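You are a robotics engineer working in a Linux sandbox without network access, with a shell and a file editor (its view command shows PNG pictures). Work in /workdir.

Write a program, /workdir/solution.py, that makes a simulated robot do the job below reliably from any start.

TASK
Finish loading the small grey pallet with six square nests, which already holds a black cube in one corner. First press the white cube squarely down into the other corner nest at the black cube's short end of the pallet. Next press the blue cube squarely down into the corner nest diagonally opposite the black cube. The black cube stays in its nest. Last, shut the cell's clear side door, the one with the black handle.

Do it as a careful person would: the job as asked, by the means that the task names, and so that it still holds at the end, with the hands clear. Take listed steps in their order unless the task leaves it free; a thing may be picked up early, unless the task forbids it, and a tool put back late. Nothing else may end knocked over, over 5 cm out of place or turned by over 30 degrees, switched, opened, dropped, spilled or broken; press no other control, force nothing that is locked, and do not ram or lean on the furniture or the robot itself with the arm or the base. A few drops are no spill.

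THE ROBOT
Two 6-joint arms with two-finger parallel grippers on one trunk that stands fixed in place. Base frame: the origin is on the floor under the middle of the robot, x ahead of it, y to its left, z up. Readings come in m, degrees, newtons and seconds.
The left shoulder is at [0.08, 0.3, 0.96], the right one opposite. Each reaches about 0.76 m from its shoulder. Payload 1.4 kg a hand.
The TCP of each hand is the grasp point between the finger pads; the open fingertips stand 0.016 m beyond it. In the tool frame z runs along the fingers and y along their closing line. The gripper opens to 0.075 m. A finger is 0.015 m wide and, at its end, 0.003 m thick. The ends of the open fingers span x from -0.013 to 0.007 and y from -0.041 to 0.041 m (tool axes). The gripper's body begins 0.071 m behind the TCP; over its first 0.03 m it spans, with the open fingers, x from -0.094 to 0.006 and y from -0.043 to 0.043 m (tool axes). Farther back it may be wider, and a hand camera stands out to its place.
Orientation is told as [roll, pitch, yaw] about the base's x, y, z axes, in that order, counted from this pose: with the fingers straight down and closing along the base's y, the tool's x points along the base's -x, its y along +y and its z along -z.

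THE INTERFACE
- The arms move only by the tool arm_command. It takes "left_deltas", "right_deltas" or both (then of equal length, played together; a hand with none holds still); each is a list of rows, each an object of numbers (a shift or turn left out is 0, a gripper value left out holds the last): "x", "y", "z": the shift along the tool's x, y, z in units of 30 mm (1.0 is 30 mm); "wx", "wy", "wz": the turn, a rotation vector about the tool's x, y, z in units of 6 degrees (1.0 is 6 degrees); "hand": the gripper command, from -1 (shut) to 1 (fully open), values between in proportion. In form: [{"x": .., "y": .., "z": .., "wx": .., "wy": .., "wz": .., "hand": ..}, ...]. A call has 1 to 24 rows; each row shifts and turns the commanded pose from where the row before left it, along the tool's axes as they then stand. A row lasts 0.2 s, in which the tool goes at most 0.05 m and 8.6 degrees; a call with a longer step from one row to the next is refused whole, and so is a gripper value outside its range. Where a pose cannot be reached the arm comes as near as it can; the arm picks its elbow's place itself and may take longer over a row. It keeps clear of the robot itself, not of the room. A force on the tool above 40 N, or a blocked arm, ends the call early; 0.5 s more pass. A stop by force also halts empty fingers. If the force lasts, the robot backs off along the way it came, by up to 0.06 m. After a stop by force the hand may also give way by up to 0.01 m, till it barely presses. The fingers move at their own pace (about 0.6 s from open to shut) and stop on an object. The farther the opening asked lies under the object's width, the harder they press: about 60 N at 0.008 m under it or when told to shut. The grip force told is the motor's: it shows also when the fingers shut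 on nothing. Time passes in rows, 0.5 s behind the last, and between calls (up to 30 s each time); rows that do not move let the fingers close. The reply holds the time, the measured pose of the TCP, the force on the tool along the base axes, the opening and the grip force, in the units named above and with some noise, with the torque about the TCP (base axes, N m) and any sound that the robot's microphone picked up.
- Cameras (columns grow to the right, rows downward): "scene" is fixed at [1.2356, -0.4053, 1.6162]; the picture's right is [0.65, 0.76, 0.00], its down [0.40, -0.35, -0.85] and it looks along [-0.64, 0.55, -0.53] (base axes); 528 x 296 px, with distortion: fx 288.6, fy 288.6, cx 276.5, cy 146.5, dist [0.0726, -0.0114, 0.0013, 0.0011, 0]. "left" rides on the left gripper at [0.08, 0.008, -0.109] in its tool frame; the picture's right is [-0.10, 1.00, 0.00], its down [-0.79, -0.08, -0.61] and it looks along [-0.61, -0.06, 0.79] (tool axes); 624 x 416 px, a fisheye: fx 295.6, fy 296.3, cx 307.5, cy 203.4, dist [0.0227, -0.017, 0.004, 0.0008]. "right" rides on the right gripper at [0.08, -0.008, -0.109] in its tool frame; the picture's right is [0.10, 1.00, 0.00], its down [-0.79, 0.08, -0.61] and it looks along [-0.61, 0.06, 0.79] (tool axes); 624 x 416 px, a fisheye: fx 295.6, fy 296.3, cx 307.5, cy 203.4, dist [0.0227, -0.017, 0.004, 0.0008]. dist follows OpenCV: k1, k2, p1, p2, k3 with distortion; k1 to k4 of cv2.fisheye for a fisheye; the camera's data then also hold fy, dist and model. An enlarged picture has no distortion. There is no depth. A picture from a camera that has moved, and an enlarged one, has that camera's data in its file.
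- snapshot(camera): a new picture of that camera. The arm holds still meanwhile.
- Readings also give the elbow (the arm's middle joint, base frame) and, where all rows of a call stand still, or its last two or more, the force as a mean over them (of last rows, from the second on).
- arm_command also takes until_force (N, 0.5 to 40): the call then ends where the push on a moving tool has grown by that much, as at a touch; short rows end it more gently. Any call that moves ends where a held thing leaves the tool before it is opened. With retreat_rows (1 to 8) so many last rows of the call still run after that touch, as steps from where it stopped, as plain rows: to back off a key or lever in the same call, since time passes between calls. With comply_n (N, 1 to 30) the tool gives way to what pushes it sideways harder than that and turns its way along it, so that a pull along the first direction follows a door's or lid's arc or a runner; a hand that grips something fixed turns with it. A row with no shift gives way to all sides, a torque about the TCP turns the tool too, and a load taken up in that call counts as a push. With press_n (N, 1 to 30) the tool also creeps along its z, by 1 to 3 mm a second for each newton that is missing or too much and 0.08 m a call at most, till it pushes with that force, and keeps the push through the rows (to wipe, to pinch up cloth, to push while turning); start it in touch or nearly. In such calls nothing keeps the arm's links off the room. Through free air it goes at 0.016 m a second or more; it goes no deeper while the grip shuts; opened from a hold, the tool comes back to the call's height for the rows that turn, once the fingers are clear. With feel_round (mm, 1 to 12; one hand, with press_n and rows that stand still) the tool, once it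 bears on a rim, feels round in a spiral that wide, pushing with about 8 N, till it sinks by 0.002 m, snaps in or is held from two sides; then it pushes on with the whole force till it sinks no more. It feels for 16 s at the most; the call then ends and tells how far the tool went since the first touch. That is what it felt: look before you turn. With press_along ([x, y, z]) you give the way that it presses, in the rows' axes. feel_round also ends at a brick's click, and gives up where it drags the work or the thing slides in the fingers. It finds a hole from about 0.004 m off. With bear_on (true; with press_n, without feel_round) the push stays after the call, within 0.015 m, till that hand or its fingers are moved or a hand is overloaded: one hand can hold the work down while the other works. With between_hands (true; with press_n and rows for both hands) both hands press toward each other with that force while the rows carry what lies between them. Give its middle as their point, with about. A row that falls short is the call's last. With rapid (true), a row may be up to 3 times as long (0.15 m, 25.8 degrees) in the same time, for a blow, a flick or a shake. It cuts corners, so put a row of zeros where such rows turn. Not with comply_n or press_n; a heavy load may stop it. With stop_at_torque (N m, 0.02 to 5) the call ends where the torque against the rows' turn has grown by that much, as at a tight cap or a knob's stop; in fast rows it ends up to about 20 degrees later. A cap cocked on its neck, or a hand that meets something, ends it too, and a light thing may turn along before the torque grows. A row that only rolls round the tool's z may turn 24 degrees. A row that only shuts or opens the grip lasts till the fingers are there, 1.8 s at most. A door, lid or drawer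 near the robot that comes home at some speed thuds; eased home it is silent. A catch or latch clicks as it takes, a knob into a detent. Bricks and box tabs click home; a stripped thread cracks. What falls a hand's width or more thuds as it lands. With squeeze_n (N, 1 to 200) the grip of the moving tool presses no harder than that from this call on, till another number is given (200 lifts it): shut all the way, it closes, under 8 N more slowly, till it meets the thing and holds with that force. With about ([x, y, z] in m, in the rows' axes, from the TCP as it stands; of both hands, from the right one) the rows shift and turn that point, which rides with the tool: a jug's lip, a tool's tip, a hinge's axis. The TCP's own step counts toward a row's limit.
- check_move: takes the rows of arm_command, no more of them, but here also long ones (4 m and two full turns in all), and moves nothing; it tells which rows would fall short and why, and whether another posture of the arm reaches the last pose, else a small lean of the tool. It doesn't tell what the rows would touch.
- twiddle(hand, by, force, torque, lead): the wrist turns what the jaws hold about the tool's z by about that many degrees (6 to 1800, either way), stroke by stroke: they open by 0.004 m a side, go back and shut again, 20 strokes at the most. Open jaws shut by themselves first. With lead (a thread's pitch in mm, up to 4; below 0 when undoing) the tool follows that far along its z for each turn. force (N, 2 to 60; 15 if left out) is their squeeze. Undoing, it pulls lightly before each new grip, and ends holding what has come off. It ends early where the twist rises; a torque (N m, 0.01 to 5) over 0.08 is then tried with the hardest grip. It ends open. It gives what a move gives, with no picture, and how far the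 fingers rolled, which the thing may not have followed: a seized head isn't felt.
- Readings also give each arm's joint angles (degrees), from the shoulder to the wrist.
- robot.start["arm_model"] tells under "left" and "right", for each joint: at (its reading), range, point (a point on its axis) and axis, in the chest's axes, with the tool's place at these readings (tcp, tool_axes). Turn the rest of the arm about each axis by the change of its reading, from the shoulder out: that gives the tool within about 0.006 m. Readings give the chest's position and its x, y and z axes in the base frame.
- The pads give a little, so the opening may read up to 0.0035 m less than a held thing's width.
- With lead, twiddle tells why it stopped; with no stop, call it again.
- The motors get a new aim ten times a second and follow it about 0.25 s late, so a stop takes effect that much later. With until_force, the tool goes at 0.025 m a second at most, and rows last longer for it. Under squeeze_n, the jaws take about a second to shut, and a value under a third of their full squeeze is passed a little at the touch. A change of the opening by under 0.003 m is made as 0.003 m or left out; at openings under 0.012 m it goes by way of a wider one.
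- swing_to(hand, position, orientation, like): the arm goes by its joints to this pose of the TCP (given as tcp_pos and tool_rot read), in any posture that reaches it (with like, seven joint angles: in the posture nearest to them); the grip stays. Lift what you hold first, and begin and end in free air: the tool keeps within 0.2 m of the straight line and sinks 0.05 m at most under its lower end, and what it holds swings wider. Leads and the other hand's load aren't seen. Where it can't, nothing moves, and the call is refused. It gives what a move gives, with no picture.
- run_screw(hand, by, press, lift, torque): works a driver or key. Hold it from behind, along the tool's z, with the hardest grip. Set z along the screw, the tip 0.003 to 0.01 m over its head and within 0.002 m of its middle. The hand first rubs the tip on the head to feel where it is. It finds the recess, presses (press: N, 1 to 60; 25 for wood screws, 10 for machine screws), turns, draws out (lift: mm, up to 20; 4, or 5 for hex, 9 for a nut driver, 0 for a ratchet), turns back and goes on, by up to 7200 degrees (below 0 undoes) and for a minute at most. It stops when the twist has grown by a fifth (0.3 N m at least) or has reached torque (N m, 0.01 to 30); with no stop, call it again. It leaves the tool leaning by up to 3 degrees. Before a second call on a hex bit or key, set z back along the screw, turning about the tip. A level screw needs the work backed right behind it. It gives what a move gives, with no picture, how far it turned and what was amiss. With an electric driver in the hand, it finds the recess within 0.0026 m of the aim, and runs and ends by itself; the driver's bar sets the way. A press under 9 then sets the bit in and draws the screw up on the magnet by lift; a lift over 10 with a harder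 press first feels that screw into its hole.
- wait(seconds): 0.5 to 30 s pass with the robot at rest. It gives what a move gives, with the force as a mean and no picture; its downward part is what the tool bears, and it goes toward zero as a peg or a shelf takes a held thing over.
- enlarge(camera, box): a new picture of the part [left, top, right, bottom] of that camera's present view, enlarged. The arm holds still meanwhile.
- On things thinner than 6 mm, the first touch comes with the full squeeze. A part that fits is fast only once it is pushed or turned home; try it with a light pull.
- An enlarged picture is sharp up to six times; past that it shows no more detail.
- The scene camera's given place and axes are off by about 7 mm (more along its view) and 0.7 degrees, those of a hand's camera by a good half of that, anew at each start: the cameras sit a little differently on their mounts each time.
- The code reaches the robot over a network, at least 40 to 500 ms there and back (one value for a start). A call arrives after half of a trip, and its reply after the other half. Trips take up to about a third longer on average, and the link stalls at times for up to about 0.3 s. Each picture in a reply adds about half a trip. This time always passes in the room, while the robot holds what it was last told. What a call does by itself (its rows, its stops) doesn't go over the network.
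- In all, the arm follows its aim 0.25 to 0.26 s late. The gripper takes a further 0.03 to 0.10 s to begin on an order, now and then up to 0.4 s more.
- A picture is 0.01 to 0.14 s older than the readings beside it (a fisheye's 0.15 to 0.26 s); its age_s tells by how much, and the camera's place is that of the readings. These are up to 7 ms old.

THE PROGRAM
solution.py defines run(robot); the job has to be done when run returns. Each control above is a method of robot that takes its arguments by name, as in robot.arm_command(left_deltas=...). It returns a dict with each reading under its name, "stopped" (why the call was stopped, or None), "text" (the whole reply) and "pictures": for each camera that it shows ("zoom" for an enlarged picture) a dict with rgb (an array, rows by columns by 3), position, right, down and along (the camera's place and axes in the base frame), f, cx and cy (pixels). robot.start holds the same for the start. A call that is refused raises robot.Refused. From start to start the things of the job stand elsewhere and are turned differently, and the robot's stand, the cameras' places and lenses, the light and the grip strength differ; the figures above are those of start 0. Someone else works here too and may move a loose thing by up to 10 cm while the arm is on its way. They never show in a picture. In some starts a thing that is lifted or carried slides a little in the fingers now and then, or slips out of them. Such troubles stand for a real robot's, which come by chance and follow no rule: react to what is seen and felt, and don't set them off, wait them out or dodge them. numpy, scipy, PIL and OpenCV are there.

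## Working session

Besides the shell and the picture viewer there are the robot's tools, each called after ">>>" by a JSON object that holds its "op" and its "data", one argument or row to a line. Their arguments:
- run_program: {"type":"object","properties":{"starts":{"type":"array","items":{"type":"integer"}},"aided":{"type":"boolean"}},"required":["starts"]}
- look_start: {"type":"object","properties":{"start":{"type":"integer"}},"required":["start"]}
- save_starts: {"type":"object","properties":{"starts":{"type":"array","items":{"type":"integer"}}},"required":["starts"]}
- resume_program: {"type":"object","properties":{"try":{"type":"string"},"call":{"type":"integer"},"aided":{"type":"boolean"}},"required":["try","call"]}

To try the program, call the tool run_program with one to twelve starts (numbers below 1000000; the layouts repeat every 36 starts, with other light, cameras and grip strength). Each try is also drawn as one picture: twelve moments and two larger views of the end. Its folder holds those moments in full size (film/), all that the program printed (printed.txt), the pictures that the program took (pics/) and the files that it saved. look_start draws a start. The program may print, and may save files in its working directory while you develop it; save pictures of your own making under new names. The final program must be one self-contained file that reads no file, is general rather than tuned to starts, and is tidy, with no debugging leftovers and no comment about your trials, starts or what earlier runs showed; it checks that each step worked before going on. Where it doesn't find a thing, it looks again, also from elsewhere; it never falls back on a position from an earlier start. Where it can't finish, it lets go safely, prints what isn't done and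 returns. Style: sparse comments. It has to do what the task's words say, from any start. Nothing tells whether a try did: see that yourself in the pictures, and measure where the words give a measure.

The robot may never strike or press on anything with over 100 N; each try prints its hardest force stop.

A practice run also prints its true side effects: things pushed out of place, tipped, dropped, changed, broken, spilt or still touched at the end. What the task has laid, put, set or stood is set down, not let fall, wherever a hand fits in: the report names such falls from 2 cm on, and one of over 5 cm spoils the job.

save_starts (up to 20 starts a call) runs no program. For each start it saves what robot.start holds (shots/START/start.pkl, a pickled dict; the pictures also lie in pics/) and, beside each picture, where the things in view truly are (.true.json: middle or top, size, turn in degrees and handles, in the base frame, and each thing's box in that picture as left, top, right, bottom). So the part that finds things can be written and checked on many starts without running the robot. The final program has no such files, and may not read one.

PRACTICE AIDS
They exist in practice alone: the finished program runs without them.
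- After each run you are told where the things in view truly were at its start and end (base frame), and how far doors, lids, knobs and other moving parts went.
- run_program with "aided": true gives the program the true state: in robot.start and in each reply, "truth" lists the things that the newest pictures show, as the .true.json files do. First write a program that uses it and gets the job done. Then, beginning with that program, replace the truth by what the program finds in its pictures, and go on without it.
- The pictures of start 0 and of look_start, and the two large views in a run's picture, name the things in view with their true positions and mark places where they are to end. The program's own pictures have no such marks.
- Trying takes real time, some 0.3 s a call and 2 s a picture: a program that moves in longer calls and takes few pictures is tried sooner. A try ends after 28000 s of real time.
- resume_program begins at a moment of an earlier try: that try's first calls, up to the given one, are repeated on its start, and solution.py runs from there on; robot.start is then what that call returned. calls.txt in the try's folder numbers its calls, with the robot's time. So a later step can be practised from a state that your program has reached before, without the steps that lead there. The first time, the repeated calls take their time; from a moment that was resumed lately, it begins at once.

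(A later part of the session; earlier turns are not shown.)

```bash
cd /workdir && cat src/e_world.py src/f_plan.py
```

```text
# ---------------------------------------------------------------- keeping track of the things

LEVEL, UPRIGHT = np.array([1.0, 1.0, 0.0]), EZ


class World:
    """Where the things are. The pallet is the landmark by which the hands find their own place."""

    def __init__(self, robot):
        self.robot = robot
        self.pallet, self.cell, self.door = Pallet(), Cell(), None
        self.cubes = {name: Cube(name) for name in ('white', 'blue', 'black')}
        self.corners, self.seated, self.pallet_home = {}, set(), None

    def known(self):
        things = [self.pallet, self.cell, self.door, *self.cubes.values()]
        return [t for t in things if t is not None and t.pose is not None]

    def boxes(self, without=()):
        return [box for thing in self.known() if thing not in without for box in thing.boxes()]

    def seat(self, cube):
        return self.pallet.seat(self.corners[cube.name])

    def pallet_set(self):
        return [self.pallet] + [self.cubes[name] for name in sorted(self.seated)]

    def put_pallet(self, pose):
        if self.pallet.pose is not None:
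            pose = flat(pose.p, self.pallet.pose.yaw + wrap(pose.yaw - self.pallet.pose.yaw, 180))
        for name in self.seated:
            self.cubes[name].pose = pose @ self.pallet.pose.inverse() @ self.cubes[name].pose
        self.pallet.pose = pose

    def search_pallet(self, view, middle, radius, height_doubt=0.0):
        """The pallet's pose, up to half a turn, or None."""
        trial, found = Pallet(), []
        grain = np.clip(1 / view.scale(middle), 0.0015, 0.0025)
        for pose in search_plane(view, Pallet.rims(6), middle, radius, np.arange(0, 180, 4.0), grain, 8):
            trial.pose = pose
            freedom = Freedom(trial, (0.005, 0.005, height_doubt), 3 * UPRIGHT)
            found.append((fit(view, [trial], [freedom], 0.004 * view.scale(pose.p))[0], trial.pose))
        share, pose = max(found, key=lambda f: f[0])
        note('search pallet', np.round([f[0] for f in found], 2), mm(pose.p), pose.yaw)  #dev
        return flat((*pose.p[:2], TABLE), pose.yaw) if share > 0.6 else None

    def spot_pallet(self):
        """Looks for the pallet with the scene camera; tells whether it was found."""
        view = View(self.robot.snapshot(camera='scene')['pictures']['scene'])
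        middle, tried = np.array([0.62, -0.05, TABLE]), []
        for guess in search_plane(view, Pallet.rims(6), middle, 0.42, np.arange(0, 180, 4.0), 0.0025, 20):
            if len(tried) < 5 and all(np.linalg.norm(guess.p - p) > 0.06 for p in tried):
                tried.append(guess.p)
                pose = self.search_pallet(View(enlarge(self.robot, 'scene', view, guess.p, 0.13)), guess.p, 0.15, 0.004)
                if pose is not None:
                    self.put_pallet(pose)
                    self.pallet_home = self.pallet.pose
                    return True
        return False

    def follow_pallet(self, view):
        pose = self.search_pallet(view, self.pallet.pose.p, 0.22, 0.002)
        if pose is not None:
            self.put_pallet(pose)
        return pose is not None

    def lock(self, arm, view):
        """Learns from the pallet in this view where the hand truly is. None if the pallet isn't in view."""
        things, others = self.pallet_set(), self.known()
        if len(seen_edges(view, self.pallet, others).point) < Pallet.enough:
            return None
        start, (shift, spin), scale = view.pose, arm.spread(), view.scale(self.pallet.pose.p)
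        freedom = Freedom(view, shift, spin, arm.pose.p)
        steps = np.arange(-2, 3) if spin > 2 else np.arange(-1, 2)
        span = 3 * shift * scale + 2.5 * np.radians(spin) * view.data['f']
        snap_to(view, things, freedom, span, max(1, round(0.0012 * scale)), 0.75 * spin * steps,
                1 + 4 * shift * steps, others)
        share = fit(view, things, [freedom], max(3.0, 0.003 * scale), others)[0]
        true = view.pose @ arm.eye.inverse()
        distance, angle = true.apart(arm.pose)
        note('  lock %.2f' % share, 'd', mm(true.p - arm.pose.p), deg(true.R @ arm.pose.R.T), 'spread', mm(shift), round(spin, 1))  #dev
        if share < 0.55 or distance > 0.004 + 3 * shift or angle > 1 + 3 * spin:
            view.pose = start
            return False
        arm.learn(true)
        return True

    def look(self, arm):
        """A view from the hand, and whether it is tied to the pallet. Follows the pallet if that was moved."""
        view = arm.view_of(arm.picture())
        if self.pallet.pose is None:
            pose = self.search_pallet(view, arm.pose.p * LEVEL + TABLE * EZ, 0.35, 0.01)
            if pose is None:
                return view, None
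            self.pallet.pose = self.pallet_home = pose
        if arm.load:
            arm.load.follow(arm)
        locked = self.lock(arm, view)
        if locked is False and (arm.learnt_at is not None or not self.corners) and self.follow_pallet(view):
            self.pallet_home = self.pallet.pose
            locked = self.lock(arm, view)
        if arm.load:
            arm.load.follow(arm)
        return view, locked

    def find_black(self, view):
        """Finds the black cube's corner, and from it the corners of the other two."""
        found = []
        for corner in itertools.product((1, -1), repeat=2):
            cube = Cube('black', self.pallet.seat(corner))
            share = fit(view, [cube], [Freedom(cube, 0.001 * LEVEL, 2 * UPRIGHT)], 2, [self.pallet])[0]
            found.append((share * cube.has_colour(view, [self.pallet]), corner, cube))
        share, (end, side), cube = max(found, key=lambda f: f[0])
        note('black', np.round([f[0] for f in found], 2))  #dev
        if share > 0.45:
            self.cubes['black'].pose = cube.pose
            self.corners = {'black': (end, side), 'white': (end, -side), 'blue': (-end, -side)}
            self.seated.add('black')

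    def find_cell(self, view):
        found, trial, yaws = [], Cell(), np.arange(-60, 61, 2.0) + wrap(self.pallet.pose.yaw + 45, 90) - 45
        for pose in search_plane(view, Cell.outline(), self.pallet.pose.p, 0.42, yaws, 0.003, 5):
            trial.pose = pose
            freedom = Freedom(trial, 0.004 * LEVEL, 1.5 * UPRIGHT)
            found.append((fit(view, [trial], [freedom], 5, self.pallet_set())[0], trial.pose))
        share, pose = max(found, key=lambda f: f[0])
        note('cell', np.round([f[0] for f in found], 2), mm(pose.p), pose.yaw)  #dev
        if share > 0.62:
            self.cell.pose = pose

    def find_door(self, view):
        """Finds the door by its handle."""
        scores = []
        for angle in np.arange(-2, 45, 0.2):
            edges = seen_edges(view, Door(self.cell, angle))
            if len(edges.point) >= Door.enough:
                scores.append((agreement(view, *edges.in_picture(view), 2), angle))
        if not scores:
            return False
        door = Door(self.cell, max(scores)[1])
        share = fit(view, [door], [Freedom(door, 0.003, 2 * UPRIGHT)], 5)[0]
        handle = view.colour(door.pose(door.BAR + np.linspace(-0.05, 0.05, 9)[:, None] * EZ))
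        note('door', np.round(max(scores), 2), share, door.angle, handle, view.level)  #dev
        if share < 0.55 or handle is None or handle.mean() > 0.55 * view.level:
            return False
        self.door = door
        return True

    def fit_cube(self, view, cube, shift, spin, span=0.0, least=0.5):
        """Refines a cube's pose; keeps the old one if the cube isn't there."""
        start, scale, others = cube.pose, view.scale(cube.pose.p), self.known()
        freedom = Freedom(cube, shift, spin)
        if span:
            snap_to(view, [cube], freedom, span * scale, max(1, round(0.0006 * scale)),
                    scales=1 + np.arange(-1, 2) * 4 * span, others=others)
        share = fit(view, [cube], [freedom], max(3.0, 0.002 * scale), others)[0]
        note('  fit', cube.name, '%.2f' % share, mm(cube.pose.p - start.p), deg(cube.pose.R @ start.R.T))  #dev
        if share < least:
            cube.pose = start
            return 0.0
        return share

    def search_cube(self, view, cube, middle, radius):
        """Finds a cube anywhere on the bench or the pallet."""
        start, found = cube.pose, []
        middle = np.array([*middle[:2], TABLE + CUBE / 2])
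        for pose in search_plane(view, cube.top(), middle, radius, np.arange(0, 90, 10.0), 0.0012, 8):
            cube.pose = pose
            on_pallet = self.pallet.boxes()[0].distance(pose.p) < 0.035
            tilt = 8 if on_pallet else 0.5
            share = self.fit_cube(view, cube, (0.006, 0.006, 0.006 if on_pallet else 0.002), (tilt, tilt, 8))
            apart = all(np.linalg.norm(cube.pose.p - other.pose.p) > 0.015 for other in self.pallet_set()[1:]
                        if other is not cube)
            found.append((share and share * apart * cube.has_colour(view, self.known()), cube.pose))
        share, pose = max(found, key=lambda f: f[0])
        cube.pose = pose if share > 0.55 else start
        return share > 0.55

    def take_stock(self, view):
        """Finds what is still missing in a view that is tied to the pallet; tells whether the cell is known."""
        if not self.corners:
            self.find_black(view)
        self.find_cell(view)
        for cube in self.cubes.values() if self.corners else ():
            if cube.name in self.seated and self.fit_cube(view, cube, 0.0006 * LEVEL, 2 * UPRIGHT):
                continue
            if self.search_cube(view, cube, self.pallet.pose.p, 0.3):
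                self.settle(cube)
            elif cube.name in self.seated:
                self.seated.remove(cube.name)
                cube.pose = None
        return bool(self.corners) and self.cell.pose is not None

    def on_pallet(self, cube):
        return self.pallet.boxes()[0].distance(cube.pose.p) < CUBE * 0.7

    def settle(self, cube):
        """Notes whether a cube just seen is home, and stands it level if it is on the bench."""
        self.seated.discard(cube.name)
        if not self.on_pallet(cube):
            cube.pose = flat((*cube.pose.p[:2], TABLE + CUBE / 2), cube.pose.yaw)
            return
        miss = self.seat(cube).inverse() @ cube.pose
        note('  seat', cube.name, mm(miss.p), deg(miss.R))  #dev
        if np.abs(miss.p).max() < 0.0028 and miss.R[2, 2] > np.cos(np.radians(6)):
            cube.pose = self.seat(cube) @ flat(np.clip(miss.p, -0.0012, 0.0012) * LEVEL, miss.yaw)
            self.seated.add(cube.name)

    def measure(self, arm, cube, closely=True):
        """Updates a standing cube from the hand's view; away from the pallet, the cube tells the hand's height."""
        view, locked = self.look(arm)
        shift = arm.spread()[0]
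        height, tilt = (0.003, 5) if self.on_pallet(cube) else (0.001 if locked else shift, 0.5)
        doubt = (0.004, 0.004, height), (tilt, tilt, 5)
        if not self.fit_cube(view, cube, *doubt, span=0.005 + 2 * shift):
            self.seated.discard(cube.name)
            if not self.search_cube(view, cube, cube.pose.p, 0.14):
                cube.pose = None
                raise Trouble('the %s cube is not where it was' % cube.name)
        if closely:
            self.fit_cube(arm.close_up(view, cube.pose.p, 0.03), cube, *doubt)
        seen = cube.pose
        self.settle(cube)
        if not locked:
            arm.learn(arm.pose.shifted(cube.pose.p - seen.p))

    def measure_load(self, arm, closely=False):
        """Updates how the held cube sits in the fingers; tells whether the view is tied to the pallet."""
        arm.check_load()
        view, locked = self.look(arm)
        cube = arm.load.cube
        if closely:
            view = arm.close_up(view, cube.pose.p, 0.035)
        doubt = 0.001 if closely else 0.0004
        share = self.fit_cube(view, cube, doubt, 2000 * doubt, least=0.4)
        found, held = [(share and share + 0.12, cube.pose)], cube.pose
        for tip in (0, -10, 10, -20, 20, -30, 30) if share < 0.7 else ():
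            cube.pose = Pose(held.p, rot(arm.pose.R[:, 1], tip) @ held.R)
            found.append((self.fit_cube(view, cube, 0.004, 5, span=0.01, least=0.6), cube.pose))
        share, cube.pose = max(found, key=lambda f: f[0])
        arm.load.grip = cube.pose.inverse() @ arm.pose
        if not share:
            raise Trouble('the %s cube is not seen in the fingers' % cube.name)
        return locked


class Load:
    """A cube in a hand: grip is the hand's pose as seen from the cube."""

    def __init__(self, cube, arm):
        self.cube, self.origin, self.grip = cube, cube.pose, cube.pose.inverse() @ arm.pose

    def follow(self, arm):
        self.cube.pose = arm.pose @ self.grip.inverse()


# ---------------------------------------------------------------- planning

@functools.lru_cache(maxsize=None)
def hand_spheres(opening):
    """Spheres (x, y, z, radius) that fill the hand, in the tool's axes."""
    spheres = []
    for z in (0.0155, 0.011, 0.006, 0, -0.006, -0.012, -0.02, -0.028, -0.037, -0.046, -0.055, -0.064):
        back, thickness = (np.interp(-z, -Fingers.sections[:, 0], Fingers.sections[:, i]) for i in (1, 2))
        across = np.linspace(back, Fingers.face, 3 + int(-back / 0.012))
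        spheres += [(x, side * (opening / 2 + y), z, max(0.0, -0.06 * z))
                    for x in across for y in (0, thickness) for side in (1, -1)]
    spheres += [(x, y, z, 0.018) for x in (-0.08, -0.056, -0.032, -0.008)
                for y in (-0.04, -0.013, 0.013, 0.04) for z in (-0.076, -0.094)]
    spheres += [(-0.044, 0, z, 0.045) for z in (-0.125, -0.15, -0.175)]
    spheres += [(x, 0, -0.112, 0.008) for x in (0.005, 0.02, 0.035, 0.05, 0.065)]
    return np.array(spheres)


def clearances(arm, q, opening, boxes, grip=None):
    """The distance from the arm, with the cube that it holds by this grip, to each box."""
    hand, spheres = arm.true(q), hand_spheres(round(opening, 3))
    elbow, wrist, neck = arm.links(q + arm.error[:6])[1:] + arm.error[6:]
    points = [hand(spheres[:, :3]), [hand(arm.mount.p)], np.linspace(elbow, wrist, 6), np.linspace(wrist, neck, 3)]
    radii = [spheres[:, 3], [0.0135], np.full(6, 0.05), np.full(3, 0.055)]
    if grip is not None:
        points.append((hand @ grip.inverse())(CUBE_SKIN))
        radii.append(np.zeros(len(CUBE_SKIN)))
    points, radii = np.vstack(points), np.concatenate(radii)
    return np.array([(box.distance(points) - radii).min() for box in boxes])


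def ease(arm, pose, opening, boxes, leeway=0.0):
    """From 0, barely possible, to 2, with room and reach to spare; below 0 if the hand can't be there."""
    q, above = arm.joints(pose), arm.joints(pose.shifted(0.012 * EZ))
    if q is None or above is None:
        return -9.0
    room = (clearances(arm, q, opening, boxes).min() - 0.0015 + leeway) / 0.005
    reach = (arm.spare_reach(above) - 0.002 + leeway) / 0.012
    return min(room, reach, 1) + (min(room, 1) + min(reach, 1)) / 2 if min(room, reach) >= 0 else -9.0


def stand_off(arm, grasp, opening, boxes):
    """A place above and behind a grasp from which to take a closer look."""
    back = np.cross(EZ, grasp.R[:, 1])
    poses = [arm.raised(grasp.shifted(0.028 * rot(EZ, veer) @ back), 0.045) for veer in (0, 30, -30, 60, -60)]
    return max(poses, key=lambda pose: min(clearances(arm, arm.needs(pose), opening, boxes).min(), 0.015))


def route(arm, goal, boxes, margin=0.009):
    """Poses that lead to the goal clear of the boxes, keeping a held cube as low as may be."""
    start, opening, grip = arm.pose, arm.width, arm.load.grip if arm.load else None
    at_start = clearances(arm, arm.q, opening, boxes, grip)
    at_goal = clearances(arm, arm.needs(goal), opening, boxes, grip)

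    def slack(poses):
        stops, worst = [arm.q] + [arm.joints(p) for p in poses], 1.0
        if any(q is None for q in stops):
            return -1.0
        for a, b in zip(stops, stops[1:]):
            distance, angle = arm.true(a).apart(arm.true(b))
            for q in np.linspace(a, b, 2 + int(distance / 0.008 + angle / 4))[1:]:
                gone, left = (0.15 * np.linalg.norm((arm.true(q).p - end.p)[:2]) for end in (start, goal))
                need = np.minimum(margin, np.minimum(at_start + gone, at_goal + left) - 0.001)
                worst = min(worst, (clearances(arm, q, opening, boxes, grip) - need).min())
                if worst < -0.004:
                    return worst
        return worst

    ways = itertools.product((0.048, 0.057, 0.072, 0.11, 0.17), (0, 0.03, 0.06, 0.11), (0, 0.03, 0.06, 0.11))
    best = -0.004, None
    for height, first, last in sorted(ways, key=lambda w: w[0] * (8 if grip else 1) + w[1] + w[2]):
        rise, fall = (max(0.0, float(TABLE + height - end.p[2])) for end in (start, goal))
        poses = [arm.raised(start, rise)] * (rise > 0.002) + [arm.raised(start, rise, first)] * (first > 0)
        poses += [arm.raised(goal, fall, last)] * (last > 0) + [arm.raised(goal, fall)] * (fall > 0.002) + [goal]
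        best = max(best, (slack(poses), poses), key=lambda b: b[0])
        if best[0] >= 0:
            break
    note('route', mm(best[0]), (height, first, last))  #dev
    if best[1] is None:
        raise Trouble('there is no free way for the %s arm' % arm.side)
    return best[1]


Plan = collections.namedtuple('Plan', 'merit arm grip opening target')
SET_FREE = 0.035
# for the right hand: how far short of the pallet, height over the shoulder, veer and lean
LOOKOUTS = ((0.13, 0.09, 8, 32), (0.13, 0.13, 25, 40), (0.15, 0.09, -15, 40), (0.2, 0.07, 5, 20), (0.16, 0.11, 12, 28))


def grips(loose):
    """Ways to hold a cube from its -x side, with their merit. Loose ones will only do to fetch it."""
    for lean, past_middle, skew in itertools.product((24, 30, 36, 41, 45, 48, 51, 53, 55, 57, 59),
                                                     (0.007, 0.003, -0.001) + (-0.005,) * loose,
                                                     (0, -12, 12, -24, 24, -36, 36, 45) if loose else (0,)):
        if abs(skew) < 30 or past_middle > -0.003:
            tips = hand_axes(0, lean) @ [Fingers.face, 0, Fingers.tip]
            place = [past_middle - Fingers.tip * np.sin(np.radians(lean)), 0, -0.002 - tips[2]]
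            merit = -((lean - 41) / 22) ** 2 - 50 * (0.007 - past_middle) - abs(skew) / 30
            yield merit, Pose(rot(EZ, skew) @ place, hand_axes(skew, lean))


def quarters(pose):
    return [pose @ flat((0, 0, 0), 90 * k) for k in range(4)]


def best_take(arm, pose, grip, boxes):
    """The easiest way to take a cube at this pose with this grip: ease, the side to come from, opening."""
    width = (CUBE - 2 * BEVEL) * np.abs(grip.R[:, 1]).sum() + 2 * BEVEL
    return max(((ease(arm, side @ grip, width + spare, boxes) - cost, side, width + spare)
                for side in quarters(pose) for spare, cost in ((0.021, 0), (0.011, 0.3), (0.006, 0.8))),
               key=lambda t: t[0])


def placings(arms, seat, boxes):
    """The ways to hold a cube in this seat, best first."""
    plans = []
    for arm, (merit, grip), target in itertools.product(arms, grips(False), quarters(seat)):
        there = ease(arm, target @ grip, SET_FREE, boxes)
        if there >= 0:
            plans.append(Plan(merit + there + 0.4 * (arm.side == 'right'), arm, grip, SET_FREE, target))
    return sorted(plans, key=lambda p: -p.merit)


def plan_move(pose, options, boxes):
    """The best of these placings whose grip can also be taken on a cube at this pose, or None."""
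    plans = []
    for option in options:
        taking, side, opening = best_take(option.arm, pose, option.grip, boxes)
        if taking > -1:
            grip = pose.inverse() @ side @ option.grip
            target = option.target @ option.grip @ grip.inverse()
            plans.append(Plan(option.merit + taking, option.arm, grip, opening, target))
    return max(plans, key=lambda p: p.merit, default=None)


def takings(arms, pose, boxes, loose):
    """The ways to get hold of a cube at this pose, best first."""
    plans = []
    for arm, (merit, grip) in itertools.product(arms, grips(loose)):
        taking, side, opening = best_take(arm, pose, grip, boxes)
        if taking > -1:
            plans.append(Plan(merit + taking, arm, pose.inverse() @ side @ grip, opening, pose))
    return sorted(plans, key=lambda p: -p.merit)


def free_spots(world, cube):
    """Places on the bench where the cube can stand well apart from all else, nearest first."""
    boxes = [box for thing in world.known() if thing not in (cube, world.cell) for box in thing.boxes()]
    spots = [world.cell.pose([x, y, CUBE / 2]) for x in np.arange(0.02, 0.45, 0.025) for y in np.arange(-0.23, -0.06, 0.025)]
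    spots = [p for p in spots if min(box.distance(p) for box in boxes) > 0.04]
    return sorted(spots, key=lambda p: np.linalg.norm(p - cube.pose.p))


def resting_place(world, arm):
    """Where the held cube can be set down."""
    load, boxes = arm.load, world.boxes([arm.load.cube])
    places = (flat(spot, load.cube.pose.yaw) for spot in free_spots(world, load.cube))
    return next((place for place in places if ease(arm, place @ load.grip, 0.05, boxes) >= 0), load.origin)


def plan_fetch(world, arms, cube, options):
    """A move of the cube to a place from which one of these placings can be made, or None."""
    boxes, plans = world.boxes([cube]), []
    takes = takings(arms, cube.pose, boxes, True)[:4]
    for spot, turned in itertools.product(free_spots(world, cube)[:60:2], (0, -15, 15, -30, 30, -45, 45)):
        target, way = flat(spot, cube.pose.yaw + turned), np.linalg.norm(spot - cube.pose.p)
        take = next((t for t in takes if ease(t.arm, target @ t.grip, t.opening, boxes) > 0.3), None)
        onward = take and plan_move(target, options[:3], boxes)
        if onward:
            plans.append((take.merit + onward.merit - 3 * way - abs(turned) / 150, take._replace(target=target)))
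    return max(plans, key=lambda p: p[0], default=(0, None))[1]


def plan_draw(world, arm, cube):
    """A small move of the pallet, by a cube that sits in it, that brings this cube's nest into reach."""
    now, home, plans = world.pallet.pose, world.pallet_home, []
    loose = [b for c in world.known() if c in world.cubes.values() and c.name not in world.seated for b in c.boxes()]
    handles = [(c, take) for c in world.pallet_set()[1:] for take in takings([arm], c.pose, world.boxes([c]), False)[:2]]
    for way, turned, veer in itertools.product((0.014, 0.022, 0.030), (0, -7, 7, -14, 14), (0, -35, 35)):
        pose = flat(home.p + way * rot(EZ, heading(arm.base - home.p) + veer)[:, 0], home.yaw + turned)
        if np.linalg.norm(pose(Pallet.nests) - home(Pallet.nests), axis=1).max() > 0.037:
            continue
        world.put_pallet(pose)
        outline = world.pallet.boxes()[0]
        if all(outline.distance(b.to_local.inverse().p) > 0.026 for b in loose):
            placing = placings([arm], world.seat(cube), world.boxes([cube, world.pallet]))[:1]
            for option, (handle, take) in itertools.product(placing, handles):
                there = ease(arm, handle.pose @ take.grip, SET_FREE, world.boxes([handle, world.pallet]))
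                merit = option.merit + 0.3 * (take.merit + there) - 8 * way - abs(turned) / 70
                if there >= 0:
                    plans.append((merit, handle, take._replace(target=handle.pose)))
        world.put_pallet(now)
    return max(plans, key=lambda p: p[0], default=(0, None, None))[1:]


def door_lookouts(world, arm):
    """Poses from which the hand's camera has both the pallet and the door's handle in view, best first."""
    view, found = arm.view_of(arm.robot.start['pictures'][arm.side]), []
    view.hidden = cv2.dilate(view.hidden, np.ones((31, 31), np.uint8))
    doors = [world.door] if world.door else [Door(world.cell, angle) for angle in (5, 15, 25)]
    boxes = world.boxes() + [box for door in doors for box in door.boxes()]
    handle = np.vstack([door.pose(Door.BAR + np.linspace(-0.07, 0.07, 5)[:, None] * EZ) for door in doors])
    pallet = world.pallet.pose(Pallet.rims(1).point)
    for swing, reach, height, veer, lean in itertools.product((-45, -30, -15, 0, 15), (0.24, 0.31, 0.38), (0.12, 0.2),
                                                              (0, -20, -40, -60), (35, 45, 55, 65)):
        pose = Pose(arm.base + rot(EZ, swing) @ [reach, 0, height], hand_axes(swing + veer, lean))
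        q, view.pose = arm.joints(pose), pose @ arm.eye
        if q is not None and np.all((q > arm.LOW + 8) & (q < arm.HIGH - 8)):
            shown = unhidden(view, pallet, doors + [world.cell], 35).mean() + unhidden(view, handle, [], 35).mean()
            steep = unit(view.pose.p - world.pallet.pose.p)[2]
            if shown > 1.2 and clearances(arm, q, OPEN, boxes).min() > 0.045:
                found.append((3 * shown + steep - np.linalg.norm(view.pose.p - world.pallet.pose.p), pose))
    chosen = []
    for _, pose in sorted(found, key=lambda f: -f[0]):
        if len(chosen) < 5 and all(pose.apart(other)[0] > 0.06 for other in chosen):
            chosen.append(pose)
    return chosen


def plan_push(world, arm):
    """The hand's pose, as seen from the door, in which shut fingers can push it all the way."""
    fixed, plans = world.boxes([world.door]), []
    for y, z, azimuth, lean in itertools.product((-0.70, -0.66, -0.62), (0.11, 0.15, 0.19), (0, 15, 30), (65, 75, 85)):
        axes = hand_axes(azimuth, lean)
        push = Pose(np.array([-0.007, y, z]) - 0.016 * axes[:, 2], axes)
        doors = [Door(world.cell, angle) for angle in np.linspace(max(world.door.angle, 0) + 3, -2.5, 5)]
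        worst = min(ease(arm, door.pose @ push.shifted(0.01 * way * EX), 0, fixed + door.boxes()[1:])
                    for door in doors for way in (-2, 0))
        plans.append((worst - azimuth / 100 - 3 * y - abs(lean - 80) / 100, worst, push))
    _, worst, push = max(plans, key=lambda p: p[0])
    if worst < 0:
        raise Trouble('the door is out of reach')
    return push
```

```bash
cd /workdir && cat src/x_task.py; cat dev/hooks.py dev/s.py dev/n.sh dev/ov.py dev/common.py
```

```text
# ---------------------------------------------------------------- the job

class Job:
    def __init__(self, robot):
        self.robot, self.world = robot, World(robot)
        self.right, self.left = Arm(robot, 'right'), Arm(robot, 'left')
        self.checked = self.shut = False

    def move(self, arm, goal):
        boxes = self.world.boxes([arm.load.cube] if arm.load else [])
        arm.go(route(arm, goal, boxes), 0.015 if arm.load else 0.025)

    def unfold(self):
        """Raises both hands, first drawing them in from whatever may stand ahead."""
        for arm in (self.left, self.right):
            if not (arm.calibrate(self.robot.start['pictures'][arm.side]) or arm.calibrate(arm.picture())):
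                print('The %s fingers are hard to see; the camera is taken to sit as told.' % arm.side)
            arm.go([Pose(arm.base + [0.21, 0, -0.03], hand_axes(0, 5)), arm.rest], 0.025)

    def park(self, arm):
        if arm.pose.apart(arm.rest)[0] > 0.03:
            self.move(arm, arm.rest)

    def survey(self, wanted):
        """Looks from one place after another till the pallet, the cell and the wanted cubes are found."""
        world, arm = self.world, self.right
        self.park(self.left)
        for short, height, veer, lean in LOOKOUTS:
            if world.pallet.pose is None and not world.spot_pallet():
                way = rot(EZ, 3 * veer)[:2, 0] * 0.55
            else:
                way = (world.pallet.pose.p - arm.base)[:2]
            place = rot(EZ, heading(way)) @ [min(np.linalg.norm(way) - short, 0.48), 0, height]
            self.move(arm, Pose(arm.base + place, hand_axes(heading(way) + veer, lean)))
            arm.open_to(OPEN)
            view, locked = world.look(arm)
            if not locked:
                world.spot_pallet()
            elif world.take_stock(view) and all(cube.pose is not None for cube in wanted):
                return
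        raise Trouble('not all things can be found')

    def view_door(self):
        """Looks with the left hand, which learns its place from the pallet and finds the door."""
        world, arm = self.world, self.left
        self.park(self.right)
        for lookout in door_lookouts(world, arm):
            self.move(arm, lookout)
            arm.open_to(OPEN)
            view, locked = world.look(arm)
            if locked and world.find_door(view):
                return
        raise Trouble('the door cannot be found')

    def take(self, cube, plan):
        """Grips the cube. False if it turns out to stand otherwise than planned."""
        world, arm, planned, seated = self.world, plan.arm, cube.pose, cube.name in self.world.seated
        self.park(self.left if arm is self.right else self.right)
        arm.open_to(plan.opening)
        self.move(arm, stand_off(arm, cube.pose @ plan.grip, plan.opening, world.boxes([cube])))
        for attempt in range(9):
            world.measure(arm, cube, closely=attempt == 1)
            grasp, boxes = cube.pose @ plan.grip, world.boxes([cube])
            distance, angle = cube.pose.apart(planned)
            if (distance > 0.02 or angle > 12 or seated != (cube.name in world.seated)
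                    or ease(arm, grasp, plan.opening, boxes, leeway=0.002) < 0):
                return False
            room = clearances(arm, arm.needs(grasp), plan.opening, boxes + cube.boxes()).min()
            miss = arm.pose.p - grasp.p
            note('take miss', mm(miss), 'room', mm(room), deg(arm.pose.R @ grasp.R.T), 'trim', arm.trim.round(2))  #dev
            if attempt and np.linalg.norm(miss[:2]) < np.clip(0.5 * room, 0.001, 0.0025) + 0.0002 * attempt:
                break
            arm.land(grasp.shifted(0.017 * EZ), gain=0.5 if attempt else 0.8)
        else:
            raise Trouble('the hand does not get to the %s cube' % cube.name)
        arm.sink(miss[2])
        world.measure(arm, cube, closely=False)
        miss = arm.pose.p - (cube.pose @ plan.grip).p
        note('sunk miss', mm(miss))  #dev
        if np.linalg.norm(miss) > 0.007:
            raise Trouble('the fingers are not round the %s cube' % cube.name)
        if miss[2] > 0.002:
            arm.sink(miss[2])
        arm.grip(0)
        note('width', mm(arm.width))  #dev
        arm.load = Load(cube, arm)
        world.seated.discard(cube.name)
        self.checked = False
        arm.check_load()
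        return True

    def release(self, arm, opening):
        arm.bear(np.zeros(3))
        arm.load = None
        arm.grip(opening)
        arm.go([arm.raised(arm.pose, 0.02), arm.raised(arm.pose, 0.04, 0.02)], 0.01)

    def set_down(self, arm, place):
        """Stands the held cube on the bench."""
        load = arm.load
        self.move(arm, arm.raised(place @ load.grip, 0.015))
        self.world.look(arm)
        arm.check_load()
        arm.land(arm.raised(place @ load.grip, 0.007))
        arm.sink(arm.pose.p[2] - (place @ load.grip).p[2] + 0.003)
        load.cube.pose = place
        self.release(arm, arm.width + 0.02)

    def insert(self, arm, plan):
        """Lowers the held cube into its nest and presses it home."""
        world, cube = self.world, arm.load.cube
        facing = world.seat(cube).inverse() @ plan.target

        def hand_at_seat():
            return world.seat(cube) @ facing @ arm.load.grip

        def miss(closely):
            """How far the cube's lower corners stand out of line, and how high."""
            if not (world.measure_load(arm, closely) or world.measure_load(arm, closely)):
                raise Trouble('the pallet is not seen from above the nest')
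            corners = (world.seat(cube) @ facing).inverse()(cube.pose(CUBE_FOOT)) - CUBE_FOOT
            note('miss', mm(corners.mean(axis=0)), mm(np.abs(corners[:, :2]).max()), 'grip', mm(arm.load.grip.p), 'F', arm.force, 'trim', arm.trim.round(2))  #dev
            return np.abs(corners[:, :2]).max(), corners[:, 2].mean()

        world.measure_load(arm, True)
        landings = 0
        for attempt in range(16):
            if ease(arm, hand_at_seat(), SET_FREE, world.boxes([cube, world.pallet]), leeway=0.003) < 0:
                raise Trouble('the %s cube cannot be seated as it is held' % cube.name)
            if not attempt or np.linalg.norm((hand_at_seat().p - arm.pose.p)[:2]) > 0.03:
                self.move(arm, arm.raised(hand_at_seat(), 0.028))
                miss(True)
                landings = 0
                continue
            arm.land(hand_at_seat().shifted(0.0115 * EZ), gain=0.5 if landings else 0.8)
            aside, height = miss(landings % 4 == 3)
            landings += 1
            if aside < 0.0008 + 0.00005 * landings:
                arm.sink(height - 0.002)
                aside, height = miss(False)
                if height < 0.0045 and aside < 0.004:
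                    arm.sink(max(height, 0) + 0.001)
                    return self.press(arm)
        raise Trouble('the %s cube does not go into its nest' % cube.name)

    def press(self, arm):
        """Presses the held cube down on its nest's floor, lets go of it and sees whether it is home."""
        cube = arm.load.cube
        for force in (4, 8):
            arm.bear(-force * EZ)
        note('press', arm.force)  #dev
        cube.pose = self.world.seat(cube)
        self.release(arm, SET_FREE)
        self.world.measure(arm, cube, closely=True)

    def draw_pallet(self, cube):
        """Slides the pallet a little nearer, so that the cube's nest comes within reach."""
        world, arm = self.world, self.right
        handle, plan = plan_draw(world, arm, cube)
        if plan is None:
            raise Trouble('the nest for the %s cube is out of reach' % cube.name)
        goal = plan.target @ handle.pose.inverse() @ world.pallet.pose
        if self.take(handle, plan):
            slack = 4 * np.sign(round(wrap(goal.yaw - world.pallet.pose.yaw)))
            arm.go([plan.target @ flat((0, 0, 0.001), slack) @ arm.load.grip], 0.003)
            world.put_pallet(goal)
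            arm.load.follow(arm)
            world.follow_pallet(arm.view_of(arm.picture()))
            self.press(arm)

    def load(self, cube):
        """Takes the next step toward seating the cube."""
        world = self.world
        if cube.pose is None:
            return self.survey([cube])
        options = placings([self.right], world.seat(cube), world.boxes([cube, world.pallet]))
        if not options or options[0].merit < 0.6 and world.pallet.pose.apart(world.pallet_home)[0] < 0.008:
            return self.draw_pallet(cube)
        direct = plan_move(cube.pose, options, world.boxes([cube]))
        fetch = None if direct and direct.merit > 1.2 else plan_fetch(world, [self.right, self.left], cube, options)
        note('== plan', cube.name, [p and (p.arm.side, round(float(p.merit), 1), mm(p.grip.p), float(mm(p.opening))) for p in (direct, fetch)])  #dev
        if fetch and fetch.arm is self.left and world.door is None:
            self.view_door()
        elif fetch:
            if self.take(cube, fetch):
                self.set_down(fetch.arm, fetch.target)
                world.measure(fetch.arm, cube, closely=False)
        elif direct:
            if self.take(cube, direct):
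                self.insert(direct.arm, direct)
        else:
            raise Trouble('there is no way to take the %s cube' % cube.name)

    def shut_door(self):
        """Eases the door home with the left hand's shut fingers, and looks whether it stays shut."""
        world, arm = self.world, self.left
        self.view_door()
        push, start, inward = plan_push(world, arm), world.door.angle, world.cell.pose.R[:, 0]

        def at(angle, gap=0.0):
            return Door(world.cell, angle).pose @ push.shifted(-gap * EX)

        arm.grip(0)
        self.move(arm, at(start, 0.05))
        arm.go([at(start, 0.01)] + [at(angle) for angle in np.arange(start, 3, -4)], 0.008)
        for angle in np.arange(min(start, 2), -5, -0.5):
            arm.go([at(angle)], 0.004)
            behind = (at(angle).p - arm.pose.p) @ inward
            note('push', angle, mm(behind), arm.force)  #dev
            if behind > (0.006 if arm.clicked else 0.016):
                break
        arm.go([arm.pose.shifted(-0.06 * inward)], 0.01)
        world.door = Door(world.cell, 0)
        self.view_door()
        if world.door.angle > 1.5 or behind < 0.006:
            raise Trouble('the door is not shut')
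        self.shut = True

    def recover(self):
        """Lifts the hands, sets down what they hold and forgets where the loose cubes were."""
        world = self.world
        for arm in (self.right, self.left):
            if arm.load and not arm.holds():
                arm.load = None
            if arm.pose.p[2] < TABLE + 0.045:
                arm.go([arm.raised(arm.pose, 0.014)], 0.008)
            arm.regain_aim()
            if arm.load:
                if not world.look(arm)[1]:
                    world.spot_pallet()
                self.set_down(arm, resting_place(world, arm))
        for name, cube in world.cubes.items():
            if name not in world.seated:
                cube.pose = None

    def step(self):
        world = self.world
        due = [cube for cube in world.cubes.values() if cube.name not in world.seated]
        if due:
            self.load(due[0])
        elif not self.checked:
            self.survey(list(world.cubes.values()))
            self.checked = True
        else:
            self.shut_door()

    def work(self):
        setbacks, upset = 0, False
        self.unfold()
        for _ in range(50):
            try:
                if upset:
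                    self.recover()
                    upset = False
                self.step()
            except (Trouble, self.robot.Refused) as trouble:
                print('Setback:', trouble)
                note('TROUBLE', trouble)  #dev
                setbacks, upset = setbacks + 1, True
            if self.shut or setbacks > 7:
                return

    def finish(self):
        """Leaves the hands empty and clear."""
        for arm in (self.right, self.left):
            try:
                if arm.load:
                    arm.load.follow(arm)
                    arm.sink(arm.load.cube.pose.p[2] - TABLE - CUBE / 2)
                    self.release(arm, arm.width + 0.012)
                self.park(arm)
            except (Trouble, self.robot.Refused) as trouble:
                print('The %s arm stays where it is: %s' % (arm.side, trouble))

    def undone(self):
        cubes = ['the %s cube is not seen in its nest' % n for n in self.world.cubes if n not in self.world.seated]
        return cubes + ['the door is not shut'] * (not self.shut)


def run(robot):
    job = Job(robot)
    try:
        job.work()
    except (Trouble, robot.Refused) as trouble:
        print('Setback:', trouble)
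    job.finish()
    print('Not done: ' + '; '.join(job.undone()) if job.undone() else 'Done.')
import pickle,traceback,time
np.set_printoptions(precision=4,suppress=True,linewidth=200)
LOG=[]; NOTES=[]; STATE={}
def note(*a):
    NOTES.append(' '.join(str(np.round(x,4)) if isinstance(x,(float,np.floating)) else str(x) for x in a))
def mm(v): return np.round(np.asarray(v)*1e3,1)
def deg(R): return np.round(np.degrees(rotvec(R)),1)
class Proxy:
    def __init__(s,r): s._r=r; s.start=r.start; s.Refused=r.Refused; s.n=0; s.truth=r.start.get('truth')
    def __getattr__(s,k):
        f=getattr(s._r,k)
        def g(**kw):
            s.n+=1; r=f(**kw); STATE['n']=s.n
            if r.get('truth'): s.truth=r['truth']
            if k in('snapshot','enlarge'): note('  [%d]'%s.n,k,kw['camera']); STATE['pics']=STATE.get('pics',0)+1
            if r.get('stopped') or 'sound' in r.get('text','').lower() or 'heard' in r.get('text','').lower(): note('  [%d] !!'%s.n,r.get('stopped'),[l for l in r['text'].split('\n') if not any(w in l for w in ('tcp_pos','tool_rot','_wrist','gripper_w','finger_f','joint ang','elbow','chest','time_s'))])
            return r
        return g
def logged(run):
    def inner(robot):
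        _wrap()
        try: run(Proxy(robot))
        except Exception: note(traceback.format_exc()); print(traceback.format_exc()[-600:])
        open('notes.txt','w').write('\n'.join(NOTES)+'\n')
        pickle.dump(REC,open('rec.pkl','wb'))
        pickle.dump([(s,a,q,{k:v for k,v in r.items() if k not in('pictures','truth')},o) for s,a,q,r,o in LOG],open('log.pkl','wb'))
    return inner
REC=[]
def _state(world): return {k:(None if t is None or t.pose is None else (t.pose.p,t.pose.R)) for k,t in dict(world.cubes,pallet=world.pallet,cell=world.cell,door=world.door).items()}
def _wrap():
    vo=Arm.view_of
    def view_of(self,picture):
        v=vo(self,picture); v.n=STATE.get('pics'); v.hand=(v.pose.inverse()@self.pose,self.width,self.side); return v
    Arm.view_of=view_of
    def rec(name):
        f=getattr(World,name)
        def g(self,*a,**k):
            view=[x for x in a if isinstance(x,View)][0]; before=_state(self); vp=(view.pose.p,view.pose.R); r=f(self,*a,**k)
            if hasattr(view,'n'): REC.append(dict(f=name,n=view.n,cube=[x.name for x in a if isinstance(x,Cube)],hand=(view.hand[0].p,view.hand[0].R)+view.hand[1:],vp0=vp,vp=(view.pose.p,view.pose.R),before=before,after=_state(self),seated=set(self.seated),corners=self.corners,r=r,args=[x for x in a if not isinstance(x,(View,Cube,Arm))],k=k))
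            return r
        setattr(World,name,g)
    for n in ('lock','fit_cube','find_black','find_cell','find_door'): rec(n)
import sys,re,glob
for run in sorted(sum([glob.glob('/workdir/runs/%s*'%a) for a in sys.argv[1:]],[])):
    out=[]; locks=[]
    for l in open(run+'/notes.txt'):
        l=re.sub(r'\s+',' ',l.strip()).replace('[ ','['); f=lambda: re.findall(r'-?\d+\.?\d*',l)
        if l.startswith('lock'): locks.append(float(f()[0]))
        if l.startswith('== plan'): out.append('\n  '+re.sub(r"array|[\(\)' ]|== plan",'',l))
        elif l.startswith('take miss'): out.append('t')
        elif l.startswith('sunk miss'): out.append(' sunk'+l[9:].replace(' ',',')[1:])
        elif l.startswith('width'): out.append(' w'+f()[0]+' ')
        elif l.startswith('miss'): out.append('%s/%.0f '%(f()[3],float(f()[2])))
        elif l.startswith('seat'): out.append('S'+l[5:7]+l[l.index('['):l.index(']')+1].replace(' ',',')+' ')
        elif l.startswith('TROUBLE'): out.append('\n  !!'+l[8:90]+' ')
        elif l.startswith('door'): out.append(' door(%s,%s)'%(f()[2][:4],f()[3][:5]))
        elif l.startswith('push'): push=' push%s/%s'%tuple(f()[:2]); out[-1:]=[push] if out[-1].startswith(' push') else [out[-1],push]
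        elif 'heard' in l: out.append('<'+l[l.index('heard')+7:][:25].strip("']")+'>')
        elif l.startswith('calibrate') and float(f()[0])<.8: out.append(l)
        elif 'Error' in l: out.append(l[:150])
    print(run.split('/')[-1],'locks',len(locks),sorted(locks)[:4],''.join(out))
grep -v -E "\] (snapshot|enlarge)" /workdir/runs/$1/notes.txt | sed -E 's/ +/ /g; s/\[ /[/g' | cut -c1-${W:-170}
"""ov.py RUN kind [cols w h] picture numbers: overlays"""
exec(open('/workdir/dev/common.py').read())
run,kind=sys.argv[1:3]; cols,w,h=map(int,sys.argv[3:6]); ns=list(map(int,sys.argv[6:])); R=recs(run); ims=[]
if not ns:
    for n in sorted({r['n'] for r in R}):
        rr=[r for r in R if r['n']==n]; print(n,picfile(run,n).split('/')[-1],' '.join('%s%s:%s'%(r['f'][:6],r['cube'][0][:2] if r['cube'] else '',round(r['r'],2) if isinstance(r['r'],float) else r['r']) for r in rr[:4]))
for n in ns:
    rr=[r for r in R if r['n']==n and (kind!='cube' or r['f']=='fit_cube')]
    r=max(rr,key=lambda r:r['r']) if kind=='cube' else rr[-1]; v,W=restore(run,r)
    if kind=='cube': C=W.cubes[r['cube'][0]]; S=max(1,int(400/(v.scale(C.pose.p)*.05))); im=draw(v,[C],S,W.known(),crop=v.scale(C.pose.p)*.012)
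    else: im=draw(v,W.known(),2,crop=30 if kind=='crop' else None)
    im=np.ascontiguousarray(im); cv2.putText(im,str(n),(5,25),0,.8,(0,0,255),2); ims.append(im)
if ims: tile(ims,cols,w,h)
import sys,json,glob,pickle,time,os
sys.path.insert(0,'/workdir/dev')
from tile import tile
for _f in sorted(glob.glob('/workdir/src/[a-w]_*.py')): exec(compile(open(_f).read(),_f,'exec'))
np.set_printoptions(precision=4,suppress=True,linewidth=200)
def loadpic(path):
    path=path[:-4] if path.endswith('.png') else path
    c={k:(np.array(v) if isinstance(v,list) else v) for k,v in json.load(open(path+'.json')).items()}; c['rgb']=cv2.imread(path+'.png')[:,:,::-1].copy(); return c
def layout(s):
    s%=36; th={}
    for c in ('scene','right','left'):
        for t in json.load(open(f'/workdir/shots/{s}/pics/000_{c}.true.json'))['things']:
            th.setdefault((t['name'],tuple(t.get('centre',t.get('top')))),t)
    T=list(th.values())
    door=[t for t in T if 'door' in t['name']][0]; pal=[t for t in T if t['name']=='cube pallet'][0]
    cubes=sorted([t for t in T if t['name']=='cube' and t['centre'][2]<.894],key=lambda t:-t['centre'][1])
    L=dict(pal=flat(pal['centre'][:2]+[.88],pal['yaw']),white=flat(cubes[0]['centre'][:2]+[.8925],cubes[0]['yaw']),blue=flat(cubes[1]['centre'][:2]+[.8925],cubes[1]['yaw']),cell=flat(door['pivot'],-45)@Pose([0,-.77,0]))
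    return L
def draw(view,things,S=1,others=(),crop=None):
    im=np.clip(view.rgb[:,:,::-1]*(200/view.level),0,255).astype(np.uint8)
    im[view.hidden>0]=im[view.hidden>0]*.7+np.array([60,0,60])
    im=cv2.resize(im,None,fx=S,fy=S,interpolation=cv2.INTER_CUBIC); allp=[]
    for t in things:
        e=seen_edges(view,t,list(things)+list(others))
        if not len(e.point): continue
        uv,n,sg=e.in_picture(view); sc=view.scale(things[0].pose.p); close=np.clip(0.0003*sc,.8,2)
        off,st=find_edges(view,uv,n,sg,2*close,np.clip(.0012*sc,1.5,6)); allp.append(uv)
        for u,o,s in zip(uv,off,st):
            cv2.circle(im,tuple(np.round(((u+.5)*S-.5)*16).astype(int)),20,(0,200,0) if s>0 and abs(o)<close else (0,0,255),-1,cv2.LINE_AA,4)
    if crop is not None and allp:
        a=np.vstack(allp); lo=np.maximum((a.min(0)-crop)*S,0).astype(int); hi=((a.max(0)+crop)*S).astype(int); im=im[lo[1]:hi[1],lo[0]:hi[0]]
    return im
exec(open('/workdir/dev/hooks.py').read())
class Fake:
    Refused=Exception
    def __init__(s,start): s.start=pickle.load(open(f'/workdir/shots/{start%36}/start.pkl','rb'))
def recs(run): return pickle.load(open(f'/workdir/runs/{run}/rec.pkl','rb'))
def picfile(run,n): return sorted(f for f in glob.glob(f'/workdir/runs/{run}/pics/*.png') if '/000_' not in f)[n-1]
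def restore(run,r,when='after'):
    v=View(loadpic(picfile(run,r['n']))); v.pose=Pose(*r['vp' if when=='after' else 'vp0']); H=v.pose@Pose(*r['hand'][:2]); Fingers(H,r['hand'][2]).mask(v); v.H=H; v.width=r['hand'][2]
    W=World(None); S={k:(None if p is None else Pose(*p)) for k,p in r[when].items()}
    W.pallet.pose,W.cell.pose=S['pallet'],S['cell']
    for k in W.cubes: W.cubes[k].pose=S[k]
    if S['door']: W.door=Door(W.cell,0); W.door.pose=S['door']
    W.seated,W.corners=set(r['seated']),r['corners']; return v,W
```

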